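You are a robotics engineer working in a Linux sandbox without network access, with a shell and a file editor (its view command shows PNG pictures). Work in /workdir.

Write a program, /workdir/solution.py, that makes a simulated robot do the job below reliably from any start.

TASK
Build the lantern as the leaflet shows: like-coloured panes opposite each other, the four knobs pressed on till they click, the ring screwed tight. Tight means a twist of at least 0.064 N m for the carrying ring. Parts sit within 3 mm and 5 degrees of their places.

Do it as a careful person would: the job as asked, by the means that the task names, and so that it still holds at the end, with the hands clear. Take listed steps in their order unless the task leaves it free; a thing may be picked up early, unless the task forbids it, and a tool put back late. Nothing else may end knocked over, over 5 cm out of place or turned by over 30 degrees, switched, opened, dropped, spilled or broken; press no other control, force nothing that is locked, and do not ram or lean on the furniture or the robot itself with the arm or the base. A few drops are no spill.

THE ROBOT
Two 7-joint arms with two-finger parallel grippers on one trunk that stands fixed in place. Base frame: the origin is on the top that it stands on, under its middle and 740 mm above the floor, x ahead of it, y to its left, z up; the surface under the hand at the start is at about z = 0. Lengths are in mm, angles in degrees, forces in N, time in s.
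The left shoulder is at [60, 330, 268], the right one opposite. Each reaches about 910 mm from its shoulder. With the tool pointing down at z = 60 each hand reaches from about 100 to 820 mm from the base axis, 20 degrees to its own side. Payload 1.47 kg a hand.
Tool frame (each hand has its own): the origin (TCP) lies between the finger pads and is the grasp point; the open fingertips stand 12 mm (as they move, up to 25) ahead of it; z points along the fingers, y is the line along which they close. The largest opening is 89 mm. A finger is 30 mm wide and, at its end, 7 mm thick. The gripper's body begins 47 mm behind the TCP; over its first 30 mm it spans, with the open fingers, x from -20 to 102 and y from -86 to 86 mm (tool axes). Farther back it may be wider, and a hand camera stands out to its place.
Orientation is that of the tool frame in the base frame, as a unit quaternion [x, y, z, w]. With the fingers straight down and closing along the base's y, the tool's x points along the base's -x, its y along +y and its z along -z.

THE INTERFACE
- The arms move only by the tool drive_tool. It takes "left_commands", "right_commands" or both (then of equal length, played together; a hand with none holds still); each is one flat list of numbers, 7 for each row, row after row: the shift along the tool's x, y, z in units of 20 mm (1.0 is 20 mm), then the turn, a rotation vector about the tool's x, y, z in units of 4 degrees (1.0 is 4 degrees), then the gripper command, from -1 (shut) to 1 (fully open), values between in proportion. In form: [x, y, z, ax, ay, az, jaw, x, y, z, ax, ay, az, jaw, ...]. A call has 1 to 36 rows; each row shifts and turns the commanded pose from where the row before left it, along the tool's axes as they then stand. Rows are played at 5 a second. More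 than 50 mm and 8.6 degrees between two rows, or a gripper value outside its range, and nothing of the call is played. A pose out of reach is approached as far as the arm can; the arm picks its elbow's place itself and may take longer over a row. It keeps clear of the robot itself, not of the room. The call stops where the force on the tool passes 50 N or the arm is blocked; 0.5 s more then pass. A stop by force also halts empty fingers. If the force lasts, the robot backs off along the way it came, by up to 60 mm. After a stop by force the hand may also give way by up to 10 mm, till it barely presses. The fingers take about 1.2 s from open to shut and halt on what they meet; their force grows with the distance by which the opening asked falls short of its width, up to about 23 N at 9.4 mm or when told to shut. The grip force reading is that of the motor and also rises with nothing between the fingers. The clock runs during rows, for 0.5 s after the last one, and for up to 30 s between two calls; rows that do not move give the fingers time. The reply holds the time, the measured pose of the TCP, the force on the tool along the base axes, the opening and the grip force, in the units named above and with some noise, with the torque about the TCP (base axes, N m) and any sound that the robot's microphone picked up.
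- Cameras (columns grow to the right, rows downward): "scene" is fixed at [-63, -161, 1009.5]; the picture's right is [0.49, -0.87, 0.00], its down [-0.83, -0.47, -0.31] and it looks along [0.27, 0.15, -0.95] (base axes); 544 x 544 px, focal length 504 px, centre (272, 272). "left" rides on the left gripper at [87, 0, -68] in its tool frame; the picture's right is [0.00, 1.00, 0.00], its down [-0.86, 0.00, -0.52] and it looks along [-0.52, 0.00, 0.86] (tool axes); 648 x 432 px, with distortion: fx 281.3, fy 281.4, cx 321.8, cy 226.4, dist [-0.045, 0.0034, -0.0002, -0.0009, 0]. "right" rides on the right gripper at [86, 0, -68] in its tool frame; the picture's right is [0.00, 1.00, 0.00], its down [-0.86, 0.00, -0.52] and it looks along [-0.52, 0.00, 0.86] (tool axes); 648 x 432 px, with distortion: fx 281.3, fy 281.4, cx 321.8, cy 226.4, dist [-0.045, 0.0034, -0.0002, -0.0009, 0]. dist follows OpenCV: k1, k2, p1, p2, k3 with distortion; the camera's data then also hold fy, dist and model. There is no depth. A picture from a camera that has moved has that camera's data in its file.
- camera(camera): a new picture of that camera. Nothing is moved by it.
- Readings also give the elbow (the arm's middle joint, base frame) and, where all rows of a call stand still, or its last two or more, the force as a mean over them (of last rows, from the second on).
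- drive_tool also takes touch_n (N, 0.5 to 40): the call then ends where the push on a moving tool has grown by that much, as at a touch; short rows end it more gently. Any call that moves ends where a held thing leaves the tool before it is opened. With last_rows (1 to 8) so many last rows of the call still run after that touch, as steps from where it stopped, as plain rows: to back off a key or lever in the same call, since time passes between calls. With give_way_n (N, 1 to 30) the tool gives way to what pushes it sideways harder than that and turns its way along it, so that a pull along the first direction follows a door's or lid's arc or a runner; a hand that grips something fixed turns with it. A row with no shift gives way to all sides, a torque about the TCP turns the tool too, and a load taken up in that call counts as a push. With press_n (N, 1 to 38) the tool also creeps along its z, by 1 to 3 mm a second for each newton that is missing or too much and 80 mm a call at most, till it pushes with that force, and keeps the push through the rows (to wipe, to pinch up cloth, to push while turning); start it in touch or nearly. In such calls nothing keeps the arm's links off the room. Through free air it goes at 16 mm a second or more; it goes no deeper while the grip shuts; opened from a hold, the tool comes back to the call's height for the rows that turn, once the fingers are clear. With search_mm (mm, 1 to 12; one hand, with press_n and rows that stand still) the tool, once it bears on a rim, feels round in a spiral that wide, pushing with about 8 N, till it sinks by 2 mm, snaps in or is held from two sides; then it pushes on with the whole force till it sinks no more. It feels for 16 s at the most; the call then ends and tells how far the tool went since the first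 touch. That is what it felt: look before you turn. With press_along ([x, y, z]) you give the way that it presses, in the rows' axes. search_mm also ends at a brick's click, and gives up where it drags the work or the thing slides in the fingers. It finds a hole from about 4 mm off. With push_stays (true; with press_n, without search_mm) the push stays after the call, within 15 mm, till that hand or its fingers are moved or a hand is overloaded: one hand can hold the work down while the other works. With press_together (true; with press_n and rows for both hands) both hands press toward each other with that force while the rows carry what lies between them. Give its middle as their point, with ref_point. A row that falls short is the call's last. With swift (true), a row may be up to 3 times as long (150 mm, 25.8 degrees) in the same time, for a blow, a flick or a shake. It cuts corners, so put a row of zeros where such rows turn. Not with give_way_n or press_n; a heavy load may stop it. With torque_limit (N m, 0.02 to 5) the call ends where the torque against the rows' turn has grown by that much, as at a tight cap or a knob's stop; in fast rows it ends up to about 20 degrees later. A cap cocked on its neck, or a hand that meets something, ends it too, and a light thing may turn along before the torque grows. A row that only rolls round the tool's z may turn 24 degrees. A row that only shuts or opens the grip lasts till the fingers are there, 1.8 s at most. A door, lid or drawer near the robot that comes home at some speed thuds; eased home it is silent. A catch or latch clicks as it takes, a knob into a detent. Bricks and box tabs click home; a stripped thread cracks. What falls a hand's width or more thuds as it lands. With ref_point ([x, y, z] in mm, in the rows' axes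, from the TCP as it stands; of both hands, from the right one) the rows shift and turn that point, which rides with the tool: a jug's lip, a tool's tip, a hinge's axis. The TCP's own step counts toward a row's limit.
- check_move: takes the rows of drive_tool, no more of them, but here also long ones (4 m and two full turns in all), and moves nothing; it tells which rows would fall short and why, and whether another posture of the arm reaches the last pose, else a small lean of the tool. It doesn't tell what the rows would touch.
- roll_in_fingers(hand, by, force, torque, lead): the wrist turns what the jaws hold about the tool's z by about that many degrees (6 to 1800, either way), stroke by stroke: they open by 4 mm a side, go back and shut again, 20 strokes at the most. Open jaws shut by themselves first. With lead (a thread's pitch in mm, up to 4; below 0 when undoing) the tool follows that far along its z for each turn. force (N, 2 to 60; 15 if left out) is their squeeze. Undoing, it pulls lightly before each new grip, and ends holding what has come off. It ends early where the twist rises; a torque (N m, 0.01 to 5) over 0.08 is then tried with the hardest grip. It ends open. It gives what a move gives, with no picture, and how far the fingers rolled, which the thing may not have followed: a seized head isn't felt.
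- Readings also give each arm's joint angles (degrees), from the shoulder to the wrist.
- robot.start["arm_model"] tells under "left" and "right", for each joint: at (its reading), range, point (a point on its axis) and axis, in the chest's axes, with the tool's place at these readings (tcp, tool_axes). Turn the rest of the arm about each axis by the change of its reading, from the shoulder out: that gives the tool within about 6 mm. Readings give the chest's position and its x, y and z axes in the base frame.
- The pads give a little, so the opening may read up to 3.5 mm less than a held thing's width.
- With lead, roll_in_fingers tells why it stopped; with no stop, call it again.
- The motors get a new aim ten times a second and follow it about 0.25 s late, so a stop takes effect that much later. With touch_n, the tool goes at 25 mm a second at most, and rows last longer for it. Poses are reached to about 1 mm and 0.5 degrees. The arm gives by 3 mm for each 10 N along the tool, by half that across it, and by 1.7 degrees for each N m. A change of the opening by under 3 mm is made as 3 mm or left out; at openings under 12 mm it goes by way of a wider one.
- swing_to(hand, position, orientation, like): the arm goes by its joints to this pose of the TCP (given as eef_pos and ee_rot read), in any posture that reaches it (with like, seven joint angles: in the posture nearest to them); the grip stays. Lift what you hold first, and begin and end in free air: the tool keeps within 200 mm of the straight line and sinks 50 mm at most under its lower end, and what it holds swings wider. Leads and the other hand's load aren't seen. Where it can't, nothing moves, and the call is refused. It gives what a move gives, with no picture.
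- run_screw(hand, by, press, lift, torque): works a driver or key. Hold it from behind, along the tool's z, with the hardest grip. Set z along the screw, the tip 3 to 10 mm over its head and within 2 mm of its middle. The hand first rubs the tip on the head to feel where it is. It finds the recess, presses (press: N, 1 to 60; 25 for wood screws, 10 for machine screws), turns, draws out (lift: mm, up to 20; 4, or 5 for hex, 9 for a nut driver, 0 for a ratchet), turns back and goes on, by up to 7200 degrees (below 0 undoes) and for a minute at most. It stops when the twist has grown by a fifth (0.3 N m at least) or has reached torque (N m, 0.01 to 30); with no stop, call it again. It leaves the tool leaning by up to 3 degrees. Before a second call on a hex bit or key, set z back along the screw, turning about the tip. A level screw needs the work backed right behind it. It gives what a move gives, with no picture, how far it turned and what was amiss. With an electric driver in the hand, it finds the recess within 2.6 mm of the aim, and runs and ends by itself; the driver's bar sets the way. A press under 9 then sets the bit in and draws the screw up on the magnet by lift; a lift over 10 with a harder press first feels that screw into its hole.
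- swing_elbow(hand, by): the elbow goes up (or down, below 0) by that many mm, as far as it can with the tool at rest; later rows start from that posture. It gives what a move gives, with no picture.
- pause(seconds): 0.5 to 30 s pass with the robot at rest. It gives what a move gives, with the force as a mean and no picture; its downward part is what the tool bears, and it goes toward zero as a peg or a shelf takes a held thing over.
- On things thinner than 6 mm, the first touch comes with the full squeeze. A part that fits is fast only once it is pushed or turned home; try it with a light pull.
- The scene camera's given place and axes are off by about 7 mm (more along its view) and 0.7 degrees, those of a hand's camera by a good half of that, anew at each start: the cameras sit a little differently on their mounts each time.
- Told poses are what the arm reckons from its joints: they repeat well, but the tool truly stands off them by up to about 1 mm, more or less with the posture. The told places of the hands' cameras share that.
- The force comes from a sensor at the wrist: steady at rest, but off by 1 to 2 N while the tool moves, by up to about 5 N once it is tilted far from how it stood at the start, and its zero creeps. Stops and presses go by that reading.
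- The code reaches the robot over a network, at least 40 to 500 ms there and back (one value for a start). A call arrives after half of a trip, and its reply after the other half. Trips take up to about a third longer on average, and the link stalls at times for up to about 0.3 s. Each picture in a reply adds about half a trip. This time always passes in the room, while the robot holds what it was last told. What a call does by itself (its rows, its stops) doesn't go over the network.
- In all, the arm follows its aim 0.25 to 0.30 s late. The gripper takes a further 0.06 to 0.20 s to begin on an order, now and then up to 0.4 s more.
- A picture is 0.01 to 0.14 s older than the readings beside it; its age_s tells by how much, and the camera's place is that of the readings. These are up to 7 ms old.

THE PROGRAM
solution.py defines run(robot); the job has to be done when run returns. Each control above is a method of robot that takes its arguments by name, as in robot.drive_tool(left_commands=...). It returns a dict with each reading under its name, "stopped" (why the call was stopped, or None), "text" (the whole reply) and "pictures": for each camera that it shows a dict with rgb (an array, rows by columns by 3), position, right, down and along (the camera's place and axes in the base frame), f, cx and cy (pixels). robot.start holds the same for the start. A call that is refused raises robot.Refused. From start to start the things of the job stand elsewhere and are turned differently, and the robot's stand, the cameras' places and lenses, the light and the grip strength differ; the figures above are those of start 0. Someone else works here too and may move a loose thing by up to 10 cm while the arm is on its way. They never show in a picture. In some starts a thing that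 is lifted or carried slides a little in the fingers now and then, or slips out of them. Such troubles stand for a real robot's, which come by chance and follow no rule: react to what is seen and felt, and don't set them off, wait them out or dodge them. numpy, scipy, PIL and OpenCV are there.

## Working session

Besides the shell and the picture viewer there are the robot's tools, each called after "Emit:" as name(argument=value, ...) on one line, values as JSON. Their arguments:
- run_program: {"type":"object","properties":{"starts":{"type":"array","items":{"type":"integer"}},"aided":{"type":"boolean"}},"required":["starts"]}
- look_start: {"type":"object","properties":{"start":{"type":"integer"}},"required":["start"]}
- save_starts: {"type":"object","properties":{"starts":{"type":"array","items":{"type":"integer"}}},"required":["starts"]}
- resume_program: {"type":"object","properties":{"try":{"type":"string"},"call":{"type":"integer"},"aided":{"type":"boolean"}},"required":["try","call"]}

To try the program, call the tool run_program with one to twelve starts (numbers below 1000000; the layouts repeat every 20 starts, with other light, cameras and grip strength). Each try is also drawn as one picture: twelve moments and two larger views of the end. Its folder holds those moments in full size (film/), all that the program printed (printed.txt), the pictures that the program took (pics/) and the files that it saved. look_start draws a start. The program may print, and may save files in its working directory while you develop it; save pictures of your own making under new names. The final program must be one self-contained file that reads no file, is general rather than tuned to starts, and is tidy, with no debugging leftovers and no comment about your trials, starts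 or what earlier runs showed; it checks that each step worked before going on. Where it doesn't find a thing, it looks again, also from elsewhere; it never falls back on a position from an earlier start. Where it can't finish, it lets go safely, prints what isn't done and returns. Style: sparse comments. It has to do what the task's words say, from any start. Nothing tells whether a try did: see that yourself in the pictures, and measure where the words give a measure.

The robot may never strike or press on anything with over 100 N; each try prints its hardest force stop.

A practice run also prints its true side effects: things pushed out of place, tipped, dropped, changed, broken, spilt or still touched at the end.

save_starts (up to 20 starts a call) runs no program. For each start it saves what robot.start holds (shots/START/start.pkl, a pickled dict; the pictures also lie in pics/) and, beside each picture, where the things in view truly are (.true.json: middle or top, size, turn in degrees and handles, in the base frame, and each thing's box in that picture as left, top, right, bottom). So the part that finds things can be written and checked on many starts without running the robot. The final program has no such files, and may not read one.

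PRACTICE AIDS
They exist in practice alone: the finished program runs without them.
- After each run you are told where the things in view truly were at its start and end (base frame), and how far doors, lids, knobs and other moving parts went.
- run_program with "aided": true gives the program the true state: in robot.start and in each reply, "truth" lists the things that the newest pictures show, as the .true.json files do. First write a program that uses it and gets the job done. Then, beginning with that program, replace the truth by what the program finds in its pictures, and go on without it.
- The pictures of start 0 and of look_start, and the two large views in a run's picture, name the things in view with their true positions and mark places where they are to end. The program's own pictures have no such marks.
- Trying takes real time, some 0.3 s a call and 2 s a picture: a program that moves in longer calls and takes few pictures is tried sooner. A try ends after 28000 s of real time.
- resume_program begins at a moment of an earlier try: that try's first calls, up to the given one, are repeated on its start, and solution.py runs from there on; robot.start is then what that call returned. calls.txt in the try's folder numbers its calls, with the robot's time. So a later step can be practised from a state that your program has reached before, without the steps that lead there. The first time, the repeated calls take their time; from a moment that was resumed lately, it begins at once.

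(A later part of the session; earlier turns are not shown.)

```bash
cd /workdir && cat src/p6.py src/p7.py
```

```text
# ---------------------------------------------------------------- grasps

Grasp = namedtuple('Grasp', 'tool held width opening cost')

# A standing part: how far down its axis the fingertips go, its width there and the opening to come with.
UPRIGHT = {PLINTH: (38.8, 41, 54), BURNER: (16, 42, 56), POST: (75, 14, 32), PANE: (56, 3, 22), ROOF: (42, 24, 44),
           KNOB: (7.5, 16, 28), RING: (23, 6, 26)}
# A lying part: the place on its axis to hold it by, its offset in the fingers and how far they reach past it.
# The first hold leaves the part's foot free, so that it can be fitted.
LYING = {BURNER: [(25, 0, 9)], KNOB: [(13, -7, 5.8)], RING: [(30, 0, 4.2), (6, 10, 5.5)]}


def upright_grasps(part):
    tip, width, opening = UPRIGHT[part.kind]
    grasps = []
    for lean in (0, 14, -14) if part.kind is ROOF else (0,):
        held = turn(x=180) @ shift(z=-fingertip(width)) @ turn(y=lean) @ shift(z=-tip)
        if part.kind is PLINTH:
            # The jaws seat best on the boss midway between the multiples of 30 degrees.
            ways = [(part.pose, held @ turn(z=yaw)) for yaw in range(15, 360, 30)]
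        else:
            ways = [(part.pose @ turn(z=yaw), held) for yaw in range(0, 360, part.kind.period)]
        grasps += [Grasp(pose @ inverse(held), held, width, opening, abs(lean) / 3) for pose, held in ways]
    return grasps


def grasp_from_above(part, place, offset, depth, skew, lean, cant, slack, cost):
    frame = flat(*moved(part.pose, (0, 0, place)), heading(part.pose[:3, 2]) + 180 + skew)
    frame = frame @ turn(y=lean) @ turn(x=cant) @ DOWN @ shift(-offset)
    x, y, z = moved(inverse(frame) @ part.pose, part.kind.points).T
    y = y[(np.abs(x) < 16) & (z < depth + 3)]
    width = np.ptp(y)
    tool = frame @ shift(0, y.min() + width / 2, depth - fingertip(width))
    return Grasp(tool, inverse(tool) @ part.pose, width, width + slack, cost)


def fitting_grasps(part):
    """Grasps in which the part can go straight to its seat, the best first."""
    if part.upright:
        yield from upright_grasps(part)
    elif part.kind is BURNER:
        for cost, (lean, cant) in enumerate(product((-30, -15, -42, 0), (0, -12, 12))):
            yield grasp_from_above(part, *LYING[BURNER][0], 0, lean, cant, 14, cost)
    elif not part.leaning and abs(tilt(part.pose) - part.kind.lying[0]) < 10:
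        for slack in (11, 6):
            yield grasp_from_above(part, *LYING[part.kind][0], 0, 0, 0, slack, 11 - slack)


@lru_cache(None)
def variations():
    """Ways of coming at a part, each with its cost, the plainest first."""
    skews = {0: 0, 22: 3.5, 45: 10, 68: 12, 90: 9, 112: 12, 135: 10, 158: 3.5}
    ways = product(skews, (0, 180), (0, 14, -14, 28, -28, 42, -42), (0, 14, -14), (0, 7, -7, 11, -11), (0, 2, 3.5), (11, 6))
    return sorted((skews[skew] + abs(lean) / 7 + abs(cant) / 4 + offset ** 2 / 40 + less * 1.5 + (11 - slack) * 0.6,
                   skew - half_turn, lean, cant, offset, less, slack) for skew, half_turn, lean, cant, offset, less, slack in ways)


def any_grasps(part):
    """Grasps that will do for laying the part down elsewhere, the best first."""
    if part.upright:
        yield from upright_grasps(part)
    for cost, skew, lean, cant, offset, less, slack in variations():
        for place, shifted, depth in LYING[part.kind]:
            by_socket = part.kind is RING and shifted
            aside = offset / 3 + shifted * np.cos(np.radians(skew)) if by_socket else offset
            grasp = grasp_from_above(part, place, aside, depth - less, skew, lean, cant, slack, cost)
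            if grasp.width < 26 if by_socket else not (part.kind is RING and part.leaning and abs(skew) != 90):
                yield grasp


# ---------------------------------------------------------------- routes

Route = namedtuple('Route', 'hand top near goal joints cost grasp', defaults=[None])


def cloud_of(opening, kind=None, held=None):
    """The gripper's points in the tool frame, with those of its load."""
    points, room = gripper_cloud(round(opening))
    if kind is None:
        return points, room
    return np.vstack([points, moved(held, kind.cloud)]), np.r_[room, np.zeros(len(kind.cloud))]


def room_along(poses, cloud, boxes, least=-np.inf):
    room = 40
    for pose in poses:
        room = clearance(moved(pose, cloud[0]), cloud[1], boxes, room)
        if room < least:
            break
    return room


def follow(scene, hand, joints, poses):
    """The posture in which the arm ends when it follows the poses from a posture, or None."""
    path = [joints]
    for pose in poses:
        reached = hand.arm.solve(pose, path[-1], 12)
        if not len(reached) or np.abs(reached[0] - path[-1]).max() > 40:
            return None
        path.append(reached[0])
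    return path[-1] if scene.arm_room(hand, path[1:]) >= 0 else None


def plan_route(scene, hand, goal, opening, back, load=(), without=(), slanted=False, least=0.8):
    """The way down from flying height to a pose by way of a pose near it, or None.

    load is (kind, pose in the tool frame); it is kept clear from the near pose up.
    """
    boxes = scene.obstacles(without, hand)
    bare, loaded = cloud_of(opening), cloud_of(opening, *load)
    room = room_along([goal], bare, boxes)
    postures = hand.postures(goal) if room >= least else []
    axis = -goal[:3, 2]
    inward = UP + 0.5 * turn(z=heading(np.array([340, 0]) - goal[:2, 3]))[:3, 0]
    ways = [(UP, UP)] + [(axis, UP), (axis, axis)] * bool(slanted and 0.5 < axis[2] < 0.99) + [(UP, inward)]
    for first, second in ways if postures else ():
        near = shift(*first * back) @ goal
        rise = max(10, scene.height() + 40 - moved(near, loaded[0])[:, 2].min())
        top = shift(*second * rise / second[2]) @ near
        if (room_along(along(goal, near, 12), bare, boxes, least) < least
                or room_along(along(near, top, 25), loaded, boxes, 3) < 3 or room_along([top], loaded, boxes) < 12
                or first is axis and room_along(along(goal, near, 12)[1:], loaded, boxes, 0) < 0):
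            continue
        for posture in postures[:3]:
            joints = follow(scene, hand, posture, through([goal, near, top], 60))
            if joints is not None and not hand.bars(goal, joints):
                cost = hand.arm.strain(posture)[0] + hand.effort(joints) + 2 * max(0, 2 - room)
                return Route(hand, top, near, goal, joints, cost)
    return None


def easiest(routes, batch=6, shunned=()):
    """The routes that exist, sorted by their cost a few at a time; those like a shunned one come last."""
    def fresh(route):
        failures = sum(alike(route.goal, other.goal) for other in shunned)
        if failures:
            stale.append(route._replace(cost=route.cost + 10 * failures))
        return not failures

    stale, routes = [], filter(fresh, filter(None, routes))
    while some := list(islice(routes, batch)):
        yield from sorted(some, key=lambda route: route.cost)
    yield from sorted(stale, key=lambda route: route.cost)


def pick_routes(scene, hands, part, grasps, least=0.8):
    boxes = scene.obstacles([part])
    back = {POST: 64, PANE: 55, ROOF: 55}.get(part.kind, 50)
    for grasp in grasps:
        if grasp.opening < 88 and all(room_along([grasp.tool], cloud_of(opening), boxes) >= least
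                                      for opening in (grasp.width, grasp.opening)):
            for hand in hands:
                load = () if part.kind is PLINTH else (part.kind, grasp.held)
                route = plan_route(scene, hand, grasp.tool, grasp.opening, back, load, [part], part.kind in SMALL, least)
                if route:
                    yield route._replace(cost=route.cost + grasp.cost, grasp=grasp)


# How a part goes into its seat: how far above it the two first meet, from how far above the seat is looked at,
# how far short the part may stop, the push that tells a touch and the opening that lets go.
Fit = namedtuple('Fit', 'entry hover slack touch release')
FITS = {BURNER: Fit(6, 40, 3.5, 5, 58), POST: Fit(16, 48, 7, 7, 32), PANE: Fit(94, 128, 5.5, 6, 22),
        ROOF: Fit(14, 110, 6, 7, 44), KNOB: Fit(10, 34, 3.5, 5, 28), RING: Fit(10, 34, 3.5, 5, 48)}


def seat_routes(scene, hand, kind, held, seat):
    for yaw in range(0, 360, kind.period if kind in (POST, PANE, ROOF) else 15):
        yield plan_route(scene, hand, seat @ turn(z=yaw) @ inverse(held), FITS[kind].release, FITS[kind].hover, (kind, held))


def press_routes(scene, hands, knob):
    """Routes that bring shut fingers onto a knob's tip: their side if the tool is level already, else their end."""
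    tip = moved(knob.pose, UP * 26)
    ways = [(hand, hand.aim, (-15, 0, fingertip(0) - 12)) for hand in hands if hand.aim[2, 0] > 0.98]
    ways += [(hand, turn(z=yaw) @ DOWN, (0, 3.5, fingertip(0))) for yaw in range(0, 360, 45) for hand in hands]
    for hand, tool, contact in ways:
        goal = shift(*(tip - moved(tool, contact))) @ tool
        route = plan_route(scene, hand, goal, 0, 16, without=[knob])
        yield route and route._replace(grasp=Grasp(goal, inverse(goal) @ knob.pose, 0, 0, 0))


def vantages(scene, hands, place, distance, load=()):
    """Routes to poses from which a camera looks at a place."""
    for farther, lean in ((0, 8), (30, 20), (70, 31), (130, 20), (200, 31)):
        for yaw, hand in product(range(0, 360, 45), hands):
            tool = flat(*place, yaw) @ turn(y=lean) @ DOWN
            tool = tool @ shift(*-moved(CAMERA, (0, 0, distance + farther)))
            eye = moved(tool, CAMERA[:3, 3])
            if not any(box.hides(eye, place + UP * 8 - eye, 0, 0.85) for box in scene.things()):
                route = plan_route(scene, hand, tool, 89, 0, least=10)
                yield route and route._replace(cost=route.cost + farther / 10)


def rest_routes(scene, later, takers, hand, opening):
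    """Routes that lay a hand's load down where each of the takers could later pick it up for fitting."""
    kind, pose = hand.part.kind, hand.part.pose
    slope, height = (0, kind.half[2]) if hand.part.upright else kind.lying
    places = grid(span(170, 510, 20), span(-420, 420, 20), [25])
    free = np.min([box.distance(places) for box in scene.things() + later.things()], 0)
    costs = np.minimum(free, 110) / -40 + length(places - hand.pose[:3, 3]) / 400 + np.abs(places[:, 1]) / 300
    costs += [1.5 * (scene.level(place) == 0) + 99 * (abs(scene.from_edge(place)) < 32) for place in places]
    points, room = cloud_of(opening, kind, hand.held)
    costs += 99 * (free < 42)
    while costs.min() < 50:
        place = places[np.argmin(costs)]
        costs[length(places - place) < 35] = 99
        for direction in range(0, 360, 45):
            laid = Part(kind, kind.pose((*place[:2], scene.level(place) + height), direction, slope))
            if not all(any(pick_routes(later, [taker], laid, islice(fitting_grasps(laid), 4), 1.1)) for taker in takers):
                continue
            for share in (1, 0.6, 0):
                tool = turn(z=direction) @ turn(y=share * (slope - tilt(pose))) @ turn(z=-heading(pose[:3, 2])) @ pose @ inverse(hand.held)
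                tool[:3, 3] += laid.middle - moved(tool @ hand.held, kind.middle)
                tool = raised(tool, scene.level(place) + 1 - (moved(tool, points)[:, 2] - room).min())
                if moved(tool @ hand.held, kind.points)[:, 2].min() < scene.level(place) + 7:
                    route = plan_route(scene, hand, tool, opening, 45, (kind, hand.held))
                    yield route and route._replace(cost=route.cost + 5 * (1 - share))


# ---------------------------------------------------------------- moving the hands

# Where to feel for a seat: across the fingers and along their closing line.
PROBES = [(0, 0)] + [point[:2] for radius, count in ((2.3, 6), (4.4, 10))
                     for point in sorted(circle(radius, 0, count), key=lambda point: abs(point[1]))]


class Crew:
    """Moves the two hands about the scene, one at a time."""

    def __init__(self, robot):
        self.hands = [Hand(robot, 'left'), Hand(robot, 'right')]
        self.scene = Scene([hand.base for hand in self.hands])
        self.route, self.sweeps = None, 0
        SCENE[0] = self.scene  #D

    def loaded(self):
        return next((hand for hand in self.hands if hand.part), None)

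    def cloud(self, hand, sag=0):
        """The hand's points, with its load sunk so far in the fingers."""
        load = (hand.part.kind, shift(z=sag * (hand.part.kind in (POST, PANE))) @ hand.held) if hand.part else ()
        return cloud_of(max(0, hand.opening), *load)

    def move(self, hand, pose, **options):
        hand.go(pose, **options)
        if hand.stopped:
            raise Failed(f'the {hand.name} hand was stopped ({hand.stopped})')

    def leave(self, hand):
        """Goes back up the way that the hand came."""
        while hand.way_out:
            self.move(hand, hand.way_out[0], step=40)
            hand.way_out.pop(0)

    def fly(self, hand, pose, joints):
        """Swings to a pose at flying height, by way of higher postures if need be."""
        self.leave(hand)
        boxes, cloud = self.scene.obstacles(hand=hand), self.cloud(hand)
        high = hand.postures(flat(340, 230 * hand.side, 440, 135 * hand.side) @ DOWN)[0]
        lifted = [np.r_[high[:4], wrist[4:]] for wrist in (hand.joints, (hand.joints + joints) / 2, joints)]
        aside = hand.postures(hand.parking)[0]
        ways = [[aside]] + [[np.r_[aside[:6], roll]] for roll in (hand.joints[6], joints[6], 0)]
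        if not flipped(hand.joints) and not flipped(joints):
            ways = [lifted[1:2], [high], lifted[::2], [lifted[0], high, lifted[2]]] + ways[:1]
        ends = [hand.joints, joints]
        least = min(10, room_along(hand.arm.forward(ends)[0], cloud, boxes) - 1)
        least_for_arm = min(0, self.scene.arm_room(hand, ends) - 3)
        for stops in [[]] + ways:
            legs = zip([hand.joints, *stops], [*stops, joints])
            path = np.vstack([np.linspace(a, b, int(np.abs(a - b).max() / 4) + 2) for a, b in legs])
            if (room_along(hand.arm.forward(path)[0], cloud, boxes, least) >= least
                    and self.scene.arm_room(hand, path) >= least_for_arm):
                if all(map(hand.swing, stops)) and hand.swing(joints, pose):
                    return True
                if hand.stopped:
                    raise Failed(f'the {hand.name} hand was stopped ({hand.stopped})')
        log('   no flight', hand.joints, joints)  #D
        return False

    def park(self, hand):
        if not hand.parked:
            hand.parked = any(self.fly(hand, hand.parking, joints) for joints in hand.postures(hand.parking)[:3])
            if not hand.parked:
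                raise Failed(f'the {hand.name} hand cannot get out of the way')

    def cuts_across(self, route):
        """Whether the hand can go straight on to the route's near pose."""
        hand = route.hand
        return (hand.way_out and length(rotation_between(hand.aim, route.near)) < 100 and apart(hand.aim, route.near) < 330
                and all(room_along(along(hand.aim, route.near, 15), self.cloud(hand, sag), self.scene.obstacles(hand=hand), least)
                        >= least for sag, least in ((0, 6), (27, 0)))
                and follow(self.scene, hand, hand.joints, along(hand.aim, route.near, 60) + [route.goal]) is not None
                and hand.can_go(route.near, route.goal, route.near, route.top))

    def approach(self, routes):
        """Takes a hand to the near pose of the first of the routes that works."""
        for route in islice(routes, 12):
            hand, self.route = route.hand, route
            log(' route', hand.name, 'cost %.1f' % route.cost, ps(route.goal), route.joints.round())  #D
            self.park(next(other for other in self.hands if other is not hand))
            hand.parked = False
            direct = self.cuts_across(route)
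            if direct:
                self.move(hand, route.near, step=40, wait=1)
            elif not (self.fly(hand, route.top, route.joints) and hand.can_go(route.near, route.goal)):
                hand.barred.append(route)
                continue
            hand.way_out = [route.top]
            if hand.part is None:
                hand.open(route.grasp.opening if route.grasp else 89)
            if not direct:
                self.move(hand, route.near, wait=1)
            if apart(hand.pose, route.near) < 4:
                return route
        raise Failed('no hand can get there')

    def views_of(self, place, count, distance=175, hands=None):
        """Pictures of a place from different sides."""
        def sight(eye):
            return (eye - place) / length(eye - place)

        routes = list(islice(filter(None, vantages(self.scene, hands or self.hands, place, distance)), 14))
        views = []
        while len(views) < count and (routes or not views):
            routes.sort(key=lambda route: route.cost + route.hand.effort(route.joints))
            views.append(self.approach(routes).hand.look('view'))
            routes = [route for route in routes if sight(moved(route.goal, CAMERA[:3, 3])) @ sight(views[-1].origin) < 0.9]
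        return views

    def sweep(self):
        """Pictures of the whole table from straight above, from other places than the last times."""
        dx, dy = ((0, 0), (-60, -70), (70, 60), (-60, 60), (70, -70))[self.sweeps % 5]
        self.sweeps += 1
        views = []
        for hand in sorted(self.hands, key=lambda hand: hand.parked):
            for x, y in ((250, 80), (250, 250), (250, 420), (410, 420), (410, 250), (410, 80)):
                tool = flat(x + dx, (y + dy) * hand.side, self.scene.height() + 180, 90 * hand.side) @ turn(y=31) @ DOWN
                route = plan_route(self.scene, hand, tool @ shift(*-CAMERA[:3, 3]), 89, 0, least=5)
                if route:
                    with suppress(Failed):
                        views.append(self.approach([route]).hand.look('sweep'))
        if not views:
            raise Failed('no hand can look over the table')
        return views

    def ease(self, hand, rest):
        """Backs off until the force on the tool is as it was at rest."""
        hand.aim = hand.pose
        for _ in range(4):
            if length(hand.force - rest) > 2:
                hand.go(shift(*(hand.force - rest) * (0.2, 0.2, 0.42)) @ hand.aim, step=3, wait=1)
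                hand.aim = hand.pose

    def press(self, hand, force, rest):
        """Presses straight down for a moment."""
        hand.drive(hand.still(8), press_n=force, press_along=(-UP @ hand.pose[:3, :3]).tolist())
        self.ease(hand, rest)

    def lower(self, hand, goal, fit):
        """Lowers the load into its seat; where it meets a rim, it lifts the load and tries beside it."""
        rest, edge = hand.force, np.inf
        for across, aside in PROBES:
            seat = shift(*(np.cross(UP, goal[:3, 1]) * across + goal[:3, 1] * aside)) @ goal
            hand.go(raised(seat, fit.entry + 4 if edge == np.inf else edge + 4), step=5, touch_n=fit.touch)
            if not hand.stopped:
                hand.go(raised(seat, fit.entry - 6), step=2, touch_n=fit.touch)
            if not hand.stopped:
                hand.go(raised(seat, -8), step=3.5, touch_n=fit.touch)
            short = hand.pose[2, 3] - goal[2, 3]
            log('  probe %.1f %.1f short by %.1f' % (across, aside, short), hand.force - rest)  #D
            if 2 < short < fit.entry - 2.5:
                self.press(hand, 11, rest)
                short = hand.pose[2, 3] - goal[2, 3]
                log('  pressed, short by %.1f' % short)  #D
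            if -fit.slack - 2 < short < min(fit.slack, edge - fit.entry / 3):
                return
            edge = max(short, min(edge - 1, fit.entry))
            self.move(hand, raised(hand.aim, edge + 4 - short), step=4)
            if not max(-fit.slack, fit.entry - 20) < short < fit.entry + 8:
                break
        raise Failed(f'the {hand.part.kind.name} does not go into its seat')

    def let_go(self, hand, opening, state):
        hand.part.pose, hand.part.state = hand.pose @ hand.held, state
        hand.part = None
        hand.grip(opening)
        self.move(hand, between(hand.aim, hand.way_out[0], min(1, 25 / max(1, apart(hand.aim, hand.way_out[0])))), step=8)
        self.move(hand, hand.way_out[0], wait=1)
        hand.way_out.pop(0)
```

```bash
cd /workdir && cat src/p8.py
```

```text
# ---------------------------------------------------------------- finding things

EDGES = {PLINTH: PLINTH_EDGES, POST: POST_EDGES, ROOF: ROOF_EDGES}
TOP_EDGES = {PLINTH: PLINTH_EDGES, POST: POST_TOP_EDGES, PANE: PANE_TOP_EDGES, ROOF: ROOF_EDGES}
# How far a part may be off in the fingers: the reach of the search and the spread of the fit.
PLAY = {POST: ((0, 0, 34), (0.1, 0.1, 5, 0.02, 0.02, 0.1)), ROOF: ((3, 0, 8), (1.5, 0.5, 3, 1, 2, 3))}
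LEANS = [(0, 0), (9, 0), (-9, 0), (0, 9), (0, -9)]


class Scout(Crew):
    """Finds the parts with the hands' cameras and keeps track of them."""

    def __init__(self, robot):
        super().__init__(robot)
        self.plinth, self.surveyed = None, False

    def survey(self):
        scene = self.scene
        for hand in self.hands:
            self.leave(hand)
            hand.open(89)
            views = [hand.look('fingers')]
            hand.grip(35)
            matched = calibrate_on_fingers(hand.lens, views + [hand.look('fingers')])
            log('fingers', matched, hand.lens.fix)  #D
        views = self.sweep()
        scene.parts = []
        scene.tray, scene.leaflet = find_tray(views), find_leaflet(views)
        scene.stock_racks()
        pose = scene.find_plate(views, PLINTH)
        if pose is None:
            raise Failed('the plinth is not seen')
        self.plinth = Part(PLINTH, pose)
        scene.parts.append(self.plinth)
        for hand in sorted(self.hands, key=lambda hand: hand.parked):
            views += self.calibrate(hand)
        scene.parts = [self.plinth]
        scene.tray = find_tray([view.place() for view in views])
        scene.stock_racks()
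        scene.tell_colours(views)
        scene.take_stock(views)
        self.surveyed = True
        log('tray', ps(scene.tray), 'leaflet', scene.leaflet is not None and ps(scene.leaflet))  #D

    def calibrate(self, hand):
        before = hand.lens.fix
        for distance in (190, 215, 240):
            views = self.views_of(moved(self.plinth.pose, UP * PLINTH_HEIGHT), 3, distance, [hand])
            pose = self.scene.find_plate(views, PLINTH)
            if pose is not None:
                self.plinth.pose = pose
                pose, matched = calibrate_on_plinth(hand.lens, views, pose)
                log('calibrated', hand.name, matched, hand.lens.fix, ps(pose))  #D
                if matched > 0.5:
                    self.plinth.pose = pose
                    return views
            hand.lens.fix = before
        raise Failed(f'the {hand.name} camera does not show the plinth well')

    def search(self, part):
        """Looks for a lost part: around where it was, then everywhere."""
        for place in [None] if part.sought or part.pose is None else [np.r_[part.middle[:2], 20], None]:
            part.sought = True
            views = self.sweep() if place is None else self.views_of(place, 3, 290)
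            if part.kind in (PLINTH, ROOF):
                pose = self.scene.find_plate(views, part.kind)
                if pose is not None:
                    part.pose, part.state = pose, 'loose'
            else:
                self.scene.take_stock(views)
            if part.state != 'lost':
                return

    def inspect(self, part):
        """Finds from two close pictures how a small part lies."""
        place = part.middle
        views = self.views_of(place, 2)
        patches = [Patch(view, part.kind, place, self.scene.evidence(view, [part])[part.kind.material]) for view in views]
        found = self.scene.identify(patches, place)
        if found is None:
            part.lose(part.pose)
            raise Failed(f'the {part.kind.name} is no longer where it was')
        part.pose, part.leaning, part.inspected = found.pose, found.leaning, True
        tlog(views[-1], part)  #D

    def sight(self, view, part, pose):
        """Where a picture shows a part that is expected at a pose; None if it is not there."""
        if part.kind is BURNER and part.upright:
            pose, matched = seek_bowl(view, pose, (5, 5, 0), [(0, 0)])
        elif part.kind in SMALL:
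            patch = Patch(view, part.kind, moved(pose, part.kind.middle), self.scene.evidence(view, [part])[part.kind.material], 8)
            pose = refine([patch], pose, False).pose
            log('  sight', part.kind.name, ps(pose), 'fill %.2f con %.2f' % (patch.fill(pose), patch.contrast(pose)))  #D
            return pose if patch.fill(pose) > (0.2 if part.kind is BURNER else 0.45) and patch.contrast(pose) > 0.8 else None
        else:
            boxes = self.scene.things([part] * (part.kind is POST))
            pose, matched = seek_pose(view, EDGES[part.kind], pose, (5, 5, 0), [2.5, 2.5, 0.9, 0.1, 0.1, 1], boxes)
        log('  sight', part.kind.name, ps(pose), 'matched %.2f' % matched)  #D
        return pose if matched > 0.35 else None

    def sight_load(self, hand, view):
        """Corrects how the load sits in the fingers, where the picture shows it clearly."""
        kind, pose = hand.part.kind, view.tool @ hand.held
        if kind is BURNER:
            pose, quality = seek_bowl(view, pose, (3, 3, 4), LEANS)
        elif kind in SMALL:
            mirrored = view.map('dark').clip(0) * (view.map('felt') < 0) * 1.3 - 1
            behind = self.scene.backdrop() + [box for part in self.scene.standing() for box in part.boxes()]
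            values = np.maximum(view.map(kind.material), mirrored) * ~view.hidden(view.fingers(), 0) * ~view.hidden(behind, 3)
            patch, pivot = Patch(view, kind, moved(pose, kind.middle), values), shift(z=20)

            def posed(step):
                return view.tool @ pivot @ nudged(np.eye(4), [step[0], step[3], step[1], 0, 3 * step[2], 0]) @ inverse(pivot) @ hand.held

            pose = fit_outline([patch], posed, 4, np.array([0.15, 1.5, 0.8, 6])).pose
            quality = patch.fill(pose)
        elif kind is PANE:
            pose, quality = seek_pane(view, pose), 1
        else:
            pose, quality = seek_pose(view, EDGES[kind], pose, *PLAY[kind], Part(kind, pose).boxes() if kind is ROOF else ())
        log('  load', kind.name, (inverse(view.tool) @ pose - hand.held)[:3, 3], rotation_between(hand.held, inverse(view.tool) @ pose), 'q %.2f' % quality)  #D
        if quality > 0.38:
            hand.held = inverse(view.tool) @ pose
        tlog(view, Part(kind, view.tool @ hand.held, state='held'))  #D

    def sight_lantern(self, hand, view):
        """Corrects the place of the lantern from the topmost parts that a picture shows of it."""
        built = self.scene.of(ROOF, 'fitted') or [self.plinth] + self.scene.of(POST, 'fitted')
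        frame = self.plinth.pose
        edges = np.vstack([placed(inverse(frame) @ part.pose, TOP_EDGES[part.kind]) for part in built])
        boxes = self.scene.things() + (Part(hand.part.kind, view.tool @ hand.held).boxes() if hand.part else [])
        if view.shows(moved(frame, edges[:, :3]), boxes).sum() < 30:
            return
        fits = []
        for reach, yaw in ((5, 0), (25, 0), (25, 4), (25, -4), (25, 8), (25, -8)):
            if not any(matched > 0.4 for _, matched in fits):
                fits.append(seek_pose(view, edges, frame @ turn(z=yaw), (reach, reach, 0), [2.5, 2.5, 0.9, 0.1, 0.1, 1], boxes))
        pose, matched = fits[-1] if fits[-1][1] > 0.4 else fits[0]
        log('  lantern', (pose - frame)[:3, 3], '%.1f matched %.2f' % (rotation_between(frame, pose)[2], matched), len(fits))  #D
        if matched < 0.25:
            if all(part.state != 'fitted' for part in self.scene.standing([self.plinth])):
                self.plinth.lose(frame)
            raise Failed('the lantern is not seen where it stood')
        change = flat(*pose[:2, 3], FELT, heading(pose[:3, 0])) @ inverse(frame)
        for part in self.scene.parts:
            if part.state == 'fitted':
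                part.pose = change @ part.pose

    def confirm(self, hand, part):
        """Checks that a part sits where it was put, from elsewhere too if the first picture doesn't show it."""
        for views in (lambda: [hand.look('done_' + part.kind.name)],
                      lambda: self.views_of(moved(part.pose, 2 * part.kind.middle), 2, 150, [hand])):
            for view in views():
                tlog(view, part)  #D
                if part.kind is BURNER:
                    pose, matched = seek_bowl(view, part.pose, (5, 5, 0), LEANS)
                else:
                    pose, matched = seek_pose(view, TOP_EDGES[part.kind], part.pose, (3, 3, 0), [1.5, 1.5, 0.9, 0.1, 0.1, 1],
                                              self.scene.things())
                log('  verify', (pose - part.pose)[:3, 3], 'tilt %.1f matched %.2f' % (tilt(pose), matched))  #D
                if matched > 0.35:
                    if part.kind is BURNER and (tilt(pose) > 5 or apart(pose, part.pose) > 3.5):
                        part.pose, part.state, part.inspected = pose, 'loose', True
                        raise Failed('the burner sits askew')
                    return
        part.lose(part.pose)
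        raise Failed(f'the {part.kind.name} is not in its seat')


# ---------------------------------------------------------------- picking up and laying down

class Porter(Scout):
    """Takes parts up and puts them down."""

    def __init__(self, robot):
        super().__init__(robot)
        self.site, self.shunned = None, []

    def routes_to(self, part, grasps, batch=6, keep=None):
        """Routes for picking a part up; the more attempts have failed, the tighter they may be."""
        least = max(-1.0, 0.8 - 0.4 * max(0, len(self.shunned) - 1))
        return easiest(filter(keep, pick_routes(self.scene, self.hands, part, grasps, least)), batch, self.shunned)

    def reach(self, route, part):
        """Brings the open fingers from the route's near pose around a part."""
        hand, goal = route.hand, part.pose @ inverse(route.grasp.held)
        goal[2, 3] = route.goal[2, 3]
        near = shift(*(route.near - route.goal)[:3, 3]) @ goal
        if room_along(along(goal, near, 12), cloud_of(route.grasp.opening), self.scene.obstacles([part])) < -1.2:
            raise Failed(f'the {part.kind.name} needs another grasp')
        self.move(hand, near)
        hand.way_out.insert(0, near)
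        self.move(hand, between(near, goal, 0.35), step=15)
        hand.go(goal, step=4, touch_n=5)
        if apart(hand.pose, goal) > 3:
            part.inspected = False
            raise Failed(f'the fingers meet something on the way to the {part.kind.name}')
        if hand.stopped:
            hand.go(between(hand.aim, near, 0.02))
        return goal

    def grab(self, part, routes, bound_for):
        """Shuts a hand on a part, where it is seen just before."""
        route = self.approach(routes)
        hand, grasp = route.hand, route.grasp
        part.pose = grasp.tool @ grasp.held
        if part.kind is not PANE:
            view = hand.look('grab_' + part.kind.name)
            pose = self.sight(view, part, part.pose)
            if pose is None and not (part.kind is POST and part.state == 'racked'):
                part.lose(part.pose)
                raise Failed(f'the {part.kind.name} is no longer where it was')
            part.pose = part.pose if pose is None else pose
            tlog(view, part)  #D
        goal = self.reach(route, part)
        hand.grip(0)
        hand.drive(hand.still(1))
        if not max(1.5, grasp.width - 5 if bound_for else 4) < hand.opening < grasp.width + 4:
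            part.inspected = False
            if hand.opening < 1.5 and part.kind not in SMALL:
                part.lose(part.pose)
            hand.grip(grasp.opening)
            raise Failed(f'the fingers missed the {part.kind.name}')
        hand.part, hand.bound_for, part.state = part, bound_for, 'held'
        hand.held = inverse(hand.pose) @ goal @ grasp.held
        hand.held[1, 3] = grasp.held[1, 3]
        return hand

    def pick(self, part, routes, bound_for=None):
        hand = self.grab(part, routes, bound_for)
        self.move(hand, between(hand.aim, hand.way_out[0], 0.4), step=5)
        self.move(hand, hand.way_out[0], step=15, wait=1)
        hand.way_out.pop(0)
        if bound_for and part.kind in (KNOB, RING):
            self.sight_load(hand, hand.look('held_' + part.kind.name))

    def pick_anyhow(self, part):
        """Picks a small part up so that it can be laid down elsewhere; False if no hand can take it."""
        if not any(self.routes_to(part, any_grasps(part), 1)):
            return False
        if not part.inspected:
            self.inspect(part)
        self.pick(part, self.routes_to(part, any_grasps(part), 4))
        return True

    def lay_down(self, hand, takers):
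        """Lays a small part on a free place where the takers, or else any hand, can pick it up for fitting."""
        part, opening = hand.part, hand.opening + 14
        later = self.scene.later(part.kind, self.site)
        routes = (easiest(rest_routes(self.scene, later, hands, hand, opening), 3, self.shunned) for hands in (takers, [hand]))
        route = self.approach(chain.from_iterable(routes))
        hand.way_out.insert(0, route.near)
        self.move(hand, raised(route.goal, 22), step=15)
        hand.go(raised(route.goal, -2), step=2.5, touch_n=3)
        part.inspected, part.leaning, part.handy = False, False, True
        self.let_go(hand, opening, 'loose')

    def put_back(self, hand):
        """Returns a post, a pane or the roof to its rack."""
        part = hand.part
        route = self.approach(easiest(seat_routes(self.scene, hand, part.kind, hand.held, part.home), 4, self.shunned))
        hand.way_out.insert(0, route.near)
        self.lower(hand, route.goal, FITS[POST])
        self.let_go(hand, FITS[part.kind].release, 'racked')
```

```bash
cd /workdir && cat src/p9.py; cat dev/dbg.py
```

```text
# ---------------------------------------------------------------- the job

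PITCH = 1
TIGHT = 0.095


class Seat:
    """A place in the plinth's frame, and the part that has been put there."""

    def __init__(self, kind, pose, red=False):
        self.kind, self.pose, self.red = kind, pose, red
        self.part, self.fast, self.misses, self.turned = None, False, 0, 0

    @property
    def filled(self):
        return self.part is not None and self.part.state == 'fitted'

    @property
    def done(self):
        return self.filled and (self.fast or self.kind not in (KNOB, RING))


def lantern_seats():
    return ([Seat(BURNER, shift(z=PLINTH_HEIGHT))]
            + [Seat(POST, shift(43 * i, 43 * j, 22)) for i, j in CORNERS]
            + [Seat(PANE, turn(z=yaw) @ shift(0, 43, PLINTH_HEIGHT), yaw % 180 > 0) for yaw in (90, 270, 0, 180)]
            + [Seat(ROOF, shift(z=133))]
            + [Seat(KNOB, shift(43 * i, 43 * j, 138)) for i, j in CORNERS]
            + [Seat(RING, shift(z=193))])


class Job(Porter):
    """Builds the lantern, one step after the other."""

    def __init__(self, robot):
        super().__init__(robot)
        self.refused = robot.Refused
        self.seats, self.tidied = lantern_seats(), []

    # ---- the plinth and the room around it

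    def choose_site(self):
        """A place on the tray for the lantern, square to it and as far from the small parts as can be."""
        scene = self.scene
        small = scene.small_parts()
        stuck = [part for part in small if not any(self.routes_to(part, any_grasps(part), 1))]
        yaw = 90 * round(heading((inverse(scene.tray) @ self.plinth.pose)[:3, 0]) / 90)

        def cost(site):
            gaps = [(block(site, 64, 0, 99).distance(part.middle) - part.kind.half.max(), part in stuck) for part in small]
            return (((site[0, 3] - 300) / 25) ** 2 + (site[1, 3] / 90) ** 2 + apart(site, self.plinth.pose) / 150
                    + sum((1 + 9 * hard) * (3 * (gap < 10) + 2 * ramp(gap, 70, 10)) for gap, hard in gaps))

        def works(site):
            posts = [box for seat in self.seats if seat.kind is POST for box in Part(POST, site @ seat.pose).boxes()]
            grasps = [upright_grasps(pane)[0].tool for pane in scene.of(PANE)]
            return (block(site, 64, 0, 99).distance(moved(scene.tray, (*PEGS[0], 20))) > 10
                    and room_along(grasps, cloud_of(22), posts) > 3)

        sites = [scene.tray @ flat(x, y, FELT, yaw) for x in span(-40, 40, 10) for y in span(-60, 70, 10)]
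        return next(filter(works, sorted(sites, key=cost)))

    def on_site(self, part):
        points = moved(part.pose, part.kind.points)
        return clearance(points, np.full(len(points), 8), Part(LANTERN, self.site).boxes()) < 0

    def tidy(self, stage):
        """Takes up a small part that lies on the site, or that could not be taken once the lantern stands."""
        for part in self.scene.small_parts():
            if not part.handy:
                later, grasps = self.scene.later(part.kind, self.site), chain(fitting_grasps(part), any_grasps(part))
                part.handy = not self.on_site(part) and any(pick_routes(later, self.hands, part, grasps, 1.1))
                log('TIDY', part.kind.name, part.middle) if not part.handy else None  #D
                if not part.handy and len(self.shunned) < 4 and self.pick_anyhow(part):
                    return
        self.tidied.append(stage)

    def plan(self):
        self.site = self.choose_site()
        log('SITE', ps(self.site), 'plinth', ps(self.plinth.pose))  #D

    def plinth_ways(self):
        """Free ways for the plinth to its site, the lowest first; on the lowest it is only lightened and slid."""
        scene, pose = self.scene, self.plinth.pose
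        start = flat(*pose[:2, 3], FELT, heading(pose[:3, 0]))
        end = min((self.site @ turn(z=yaw) for yaw in range(0, 360, 90)), key=lambda pose: length(rotation_between(start, pose)))
        sagging, boxes = (PLINTH.cloud - 6 * UP, np.zeros(len(PLINTH.cloud))), scene.things([self.plinth])
        least = min(5, room_along([start], sagging, boxes) - 0.5, room_along([end], sagging, boxes) - 0.5)
        stops = [between(start, end, 0.5) @ shift(*place) for place in grid(span(-150, 150, 30), span(-150, 150, 30), [0])]
        stops = [stop @ turn(*rotation_between(stop, other)) for stop in stops + [start, end] for other in (stop, start, end)
                 if scene.from_edge(stop[:3, 3]) < max(-10, scene.from_edge(start[:3, 3]) + 1)]
        stops.sort(key=lambda stop: round(apart(start, stop) + apart(stop, end)))
        for height in (2, 12, 24, 34, 56, 90)[int(scene.from_edge(start[:3, 3]) > 35):]:
            ways = ([raised(pose, height) for pose in (start, stop, end)] for stop in stops)
            yield from islice((way for way in ways if room_along(through(way, 10), sagging, boxes, least) >= least), 5)

    def can_carry(self, hand, joints, tools):
        return (room_along(through(tools, 15), cloud_of(42), self.scene.obstacles([self.plinth], hand), 0) >= 0
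                and follow(self.scene, hand, joints, through(tools, 60)) is not None)

    def set_plinth(self):
        scene, plinth = self.scene, self.plinth
        if plinth.state == 'lost':
            self.search(plinth)
        if plinth.state == 'lost':
            raise Failed('the plinth is not found')
        if any(map(self.on_site, scene.small_parts())):
            self.site, self.tidied = None, []
            raise Failed('the site is not free')
        if plinth.state == 'held':
            self.set_down(self.loaded())
        routes = list(self.routes_to(plinth, upright_grasps(plinth), 24))
        hand = self.grab(plinth, (route for way in self.plinth_ways() for route in routes if not route.hand.bars(route.goal, route.joints) and self.can_carry(
            route.hand, route.joints, [route.top] + [pose @ inverse(route.grasp.held) for pose in way])), plinth)
        ways = ([pose @ inverse(hand.held) for pose in way] for way in self.plinth_ways())
        way = next((way for way in ways if self.can_carry(hand, hand.joints, way) and hand.can_go(*way)), None)
        if way is None:
            raise Failed('the plinth cannot be brought to its site')
        log('  way', *[ps(pose @ hand.held) for pose in way])  #D
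        for pose, step in zip(way, (2, 6, 6)):
            hand.way_out = [raised(pose, 50), raised(pose, 150)]
            self.move(hand, pose, step=step, twist=2.5)
        self.set_down(hand)
        pose = self.sight(hand.look('plinth_down'), plinth, plinth.pose)
        if pose is None or apart(pose, self.site) > 10:
            plinth.lose(plinth.pose)
            raise Failed('the plinth is not on its site')
        self.site = plinth.pose = flat(*pose[:2, 3], FELT, heading(pose[:3, 0]))
        plinth.state = 'fitted'

    def set_down(self, hand):
        """Lowers the load until what is under it bears it, and lets go."""
        lowest = moved(hand.aim @ hand.held, hand.part.kind.points)[:, 2].min()
        hand.go(raised(hand.aim, -4 - lowest), step=3, touch_n=9 if hand.part is self.plinth else 4)
        hand.way_out = [raised(hand.aim, 55), raised(hand.aim, 170)]
        self.let_go(hand, hand.opening + 16, 'loose')

    # ---- fitting parts

    def can_fit(self, hand, held, seat):
        return any(seat_routes(self.scene, hand, seat.kind, held, self.plinth.pose @ seat.pose))

    def fetch(self, seat):
        """Picks up a part for a seat, or one that has to be laid down handier first."""
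        kind, known = seat.kind, {}

        def suitable(*states):
            return [part for part in self.scene.of(kind, *states) if part.red == seat.red]

        def fits(route):
            key = route.hand, tuple(np.round(route.grasp.held[:3].ravel() * 3))
            if key not in known:
                known[key] = self.can_fit(route.hand, route.grasp.held, seat)
            return known[key]

        def routes(part):
            return self.routes_to(part, fitting_grasps(part), 6, fits)

        parts = suitable('loose', 'racked')
        options = [(route.cost - 3 * part.inspected, index) for index, part in enumerate(parts) for route in islice(routes(part), 1)]
        if options:
            part = parts[min(options)[1]]
            return self.pick(part, routes(part), seat) if part.inspected or kind not in SMALL else self.inspect(part)
        if kind in SMALL and any(self.pick_anyhow(part) for part in sorted(parts, key=lambda part: not part.inspected)):
            return
        for part in parts:
            if kind in SMALL and not part.inspected:
                return self.inspect(part)
        for part in suitable('lost')[:1]:
            self.search(part)
        raise Failed(f'no {kind.name} can be taken')

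    def put_down(self, hand):
        """Lays a small part down for a hand that can fit it."""
        seat = next(seat for seat in self.seats if not seat.done)
        takers = self.hands
        if seat.kind is hand.part.kind and self.plinth.state == 'fitted':
            model = Part(seat.kind, seat.kind.pose((0, 0, 0), 0, seat.kind.lying[0]))
            held = next(fitting_grasps(model)).held
            takers = [taker for taker in sorted(self.hands, key=lambda other: other is not hand) if self.can_fit(taker, held, seat)][:1]
        self.lay_down(hand, takers)

    def mount(self, seat):
        """Fits the part in the hand to its seat."""
        hand, fit = self.loaded(), FITS[seat.kind]
        part = hand.part
        seat.misses += 1
        if part.kind in SMALL and seat.misses % 2 == 0:
            hand.bound_for = None
        routes = seat_routes(self.scene, hand, part.kind, hand.held, self.plinth.pose @ seat.pose)
        route = self.approach(easiest(routes, 12, self.shunned))
        place = seat.pose @ turn(z=heading((inverse(self.plinth.pose @ seat.pose) @ route.goal @ hand.held)[:3, 0]))
        view = hand.look('over_' + part.kind.name)
        if part.kind not in (KNOB, RING):
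            self.sight_load(hand, view)
        else:  #D
            tlog(view, Part(part.kind, view.tool @ hand.held, state='held'))  #D
        self.sight_lantern(hand, view)
        goal = self.plinth.pose @ place @ inverse(hand.held)
        near = raised(goal, fit.hover)
        self.move(hand, near)
        hand.way_out.insert(0, near)
        hand.heard = ''
        self.lower(hand, goal, fit)
        seat.part, seat.fast, seat.turned = part, 'snap' in hand.heard and part.kind is KNOB, 0
        self.let_go(hand, fit.release, 'fitted')
        part.pose = self.plinth.pose @ place
        if part.kind not in (KNOB, RING):
            self.confirm(hand, part)
        else:  #D
            tlog(hand.look('done_' + part.kind.name), part)  #D

    def click(self, seat):
        """Presses a knob home with the shut fingers."""
        knob = seat.part
        route = self.approach(easiest(press_routes(self.scene, self.hands, knob), 1, self.shunned))
        hand = route.hand
        if route.goal[2, 2] < -0.9:
            self.sight_lantern(hand, hand.look('press'))
        goal = knob.pose @ inverse(route.grasp.held)
        hand.way_out.insert(0, raised(goal, 16))
        self.move(hand, hand.way_out[0])
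        rest = hand.force
        hand.go(raised(goal, -8), step=2, touch_n=4)
        log('  tip at %.1f' % (hand.pose[2, 3] - goal[2, 3]))  #D
        if not hand.stopped:
            knob.lose(knob.pose)
            raise Failed('the knob is not on its pin')
        before, hand.heard = hand.pose[2, 3], ''
        for force in (25, 32, 38):
            if not hand.heard:
                self.press(hand, force, rest)
        if 'snap' not in hand.heard or 'pop' in hand.heard:
            self.move(hand, raised(goal, 6), step=4)
            hand.go(raised(goal, -8), step=2, touch_n=4)
            log('  tip now at %.1f' % (hand.pose[2, 3] - goal[2, 3]))  #D
            if not hand.stopped or hand.pose[2, 3] > max(before - 1.2, goal[2, 3] - 1.5):
                raise Failed('the knob does not click')
        seat.fast = True
        self.move(hand, hand.way_out[0], step=8)
        hand.way_out.pop(0)

    def stroke(self, hand, rest, most):
        """Turns the ring, in small steps where it resists; gives the angle and whether it is tight."""
        start, angle, careful, twists = hand.aim, 0, 0, [0]
        while angle < (most + 20 if careful else most - 3):
            if careful:
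                hand.go(hand.aim @ turn(z=1.2), wait=2)
                careful -= 1
                twists.append(hand.torque[2] - rest)
                if twists[-1] > 1.5 * TIGHT or min(twists[-2:]) > TIGHT:
                    return angle, True
            else:
                step = min(60, most - angle)
                hand.go(hand.aim @ shift(z=PITCH * step / 400) @ turn(z=step), twist=10, torque_limit=0.05)
                careful = 30 if hand.stopped else 0
            angle = (rotation_between(start, hand.aim)[2] + 90) % 360 - 90
        return angle, False

    def screw(self, seat):
        """Turns the ring down by its hoop, stroke by stroke, until it is tight."""
        ring = seat.part
        route = self.approach(self.routes_to(ring, [grasp._replace(opening=46) for grasp in upright_grasps(ring)], 4))
        hand, ring.pose = route.hand, route.grasp.tool @ route.grasp.held
        view = hand.look('ring')
        self.sight_lantern(hand, view)
        tlog(view, ring)  #D
        self.reach(route, ring)
        for _ in range(20):
            if hand.roll > 60:
                for _ in range(2):
                    self.move(hand, hand.aim @ turn(z=-90), twist=22)
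            hand.drive(hand.still(3))
            rest = hand.torque[2]
            hand.grip(0)
            if hand.opening < 3:
                hand.grip(46)
                ring.lose(ring.pose)
                raise Failed('the ring is not on its thread')
            angle, tight = self.stroke(hand, rest, min(180, 95 - hand.roll))
            seat.turned += angle
            ring.pose = ring.pose @ shift(z=-PITCH * angle / 360) @ turn(z=-angle)
            hand.grip(46)
            log('  turned %.0f' % seat.turned, tight, 'roll %.0f' % hand.roll)  #D
            if tight:
                tlog(hand.look('tight'), ring)  #D
                seat.fast = seat.turned > 3 * 360
                break
        if not seat.fast:
            raise Failed('the ring does not go down on its thread')

    # ---- the order of the steps

    def next_step(self):
        """The first thing that remains to be done, with its arguments; None once the lantern is built."""
        hand = self.loaded()
        seat = next((seat for seat in self.seats if not seat.done), None)
        if not self.surveyed:
            return self.survey,
        if hand and hand.part is self.plinth:
            return self.set_plinth,
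        if hand:
            return (self.mount, hand.bound_for) if hand.bound_for and self.plinth.state == 'fitted' else (self.put_down, hand)
        if seat is None:
            return None
        for part in self.scene.parts:
            if part.state == 'lost' and not part.sought:
                return self.search, part
        if self.site is None:
            return self.plan,
        stage = seat.kind if self.plinth.state == 'fitted' else PLINTH
        if stage not in self.tidied + [POST, KNOB, RING]:
            return self.tidy, stage
        if stage is PLINTH:
            return self.set_plinth,
        if not seat.filled:
            return self.fetch, seat
        return self.click if seat.kind is KNOB else self.screw, seat

    def progress(self):
        return self.surveyed + (self.surveyed and self.plinth.state == 'fitted') + sum(seat.done for seat in self.seats)

    def build(self):
        """Takes the steps until the lantern stands or too many of them have led nowhere."""
        best, steps, failures, trouble = 0, 0, 0, 'the steps lead nowhere'
        while step := self.next_step():
            if steps > 45 or failures > 12:
                raise Failed(trouble)
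            steps, self.route = steps + 1, None
            for hand in self.hands:
                hand.may_flip, hand.barred = failures > 3, hand.barred * (steps > 1 and failures % 5 < 4)
            log('STEP', step[0].__name__, *[getattr(getattr(a, 'kind', a), 'name', '') for a in step[1:]], '@%.0f' % self.hands[0].reply['time'])  #D
            try:
                step[0](*step[1:])
            except (Failed, self.refused) as error:
                log('FAILED', error)  #D
                failures, trouble = failures + 1, error
                self.shunned += [self.route] * bool(self.route)
            if self.progress() > best:
                best, steps, failures, self.shunned = self.progress(), 0, 0, []

    def finish(self):
        """Puts down what is still held and takes the hands away."""
        for attempt in range(4):
            with suppress(Failed, self.refused):
                hand = self.loaded()
                if hand and (hand.part is self.plinth or attempt > 1):
                    self.set_down(hand)
                elif hand and hand.part.kind in SMALL:
                    self.lay_down(hand, [])
                elif hand:
                    self.put_back(hand)
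                for hand in self.hands:
                    self.park(hand)

    def undone(self):
        return ', '.join(dict.fromkeys(seat.kind.name for seat in self.seats if not seat.done))


def run(robot):
    job = Job(robot)
    try:
        job.build()
    except Failed as error:
        print(f'Not done: {job.undone()} ({error}).')
    finally:
        job.finish()
import pickle, time
np.set_printoptions(suppress=True,linewidth=170,precision=1)
LOG=open('log.txt','w');NPIC=[0];SCENE=[None]
def log(*a): print(*a,file=LOG,flush=True)
def ps(p): return '(%.1f %.1f %.1f | yaw %.1f tilt %.1f dir %.0f)'%(*p[:3,3],heading(p[:3,0]),tilt(p),heading(p[:3,2]))
def note(h,o):
    r=h.reply;ex=[l.split('; the commanded pose')[0].replace('the force on the tool changed by as much as was asked','touch') for l in r['text'].split('\n') if not l.startswith(('left_','right_','chest','time','left joints','right joints'))]
    log('  %5.1f'%r['time'],h.name[0],h.pose[:3,3],'e',h.pose[:3,3]-h.aim[:3,3],'F',h.force,'Tz',h.torque[2],'op',h.opening,{k:v for k,v in o.items() if k!='press_along'} or '',*ex)
def keep(h,r,v,tag):
    NPIC[0]+=1;n='%03d_%s'%(NPIC[0],tag);r=dict(r);r['state']={k:x for k,x in h.reply.items() if k not in('pictures','text','truth')}
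    r['fix']=h.lens.fix.copy();r['felt']=h.lens.felt.copy();r['held']=h.held;S=SCENE[0];r['scene']=dict(tray=S.tray,leaflet=S.leaflet,parts=[(p.kind.name,p.pose,p.state,p.leaning,p.red) for p in S.parts]);r['offset']=np.median(h.lens.offsets,0);v.truth=r.get('truth');v.name=n
    pickle.dump(r,open(n+'.pkl','wb'));log('  pic',n)
def tlog(vs,p):
    vs=vs if isinstance(vs,list) else [vs];k={'ring':'carrying'}.get(p.kind.name,p.kind.name)
    T=[t for v in vs for t in (getattr(v,'truth',None) or []) if k in t['name']];s='  %s %s%s at %s tilt %.0f dir %.0f'%(p.state,p.kind.name,' LEAN'*bool(p.leaning),p.middle,tilt(p.pose),heading(p.pose[:3,2]))
    if T:
        t=min(T,key=lambda t:length(p.middle-t['centre']));s+=' TRUE d %s tilt %s yaw %s'%(p.middle-t['centre'],t.get('tilt'),t['yaw'])
    log(s)
```

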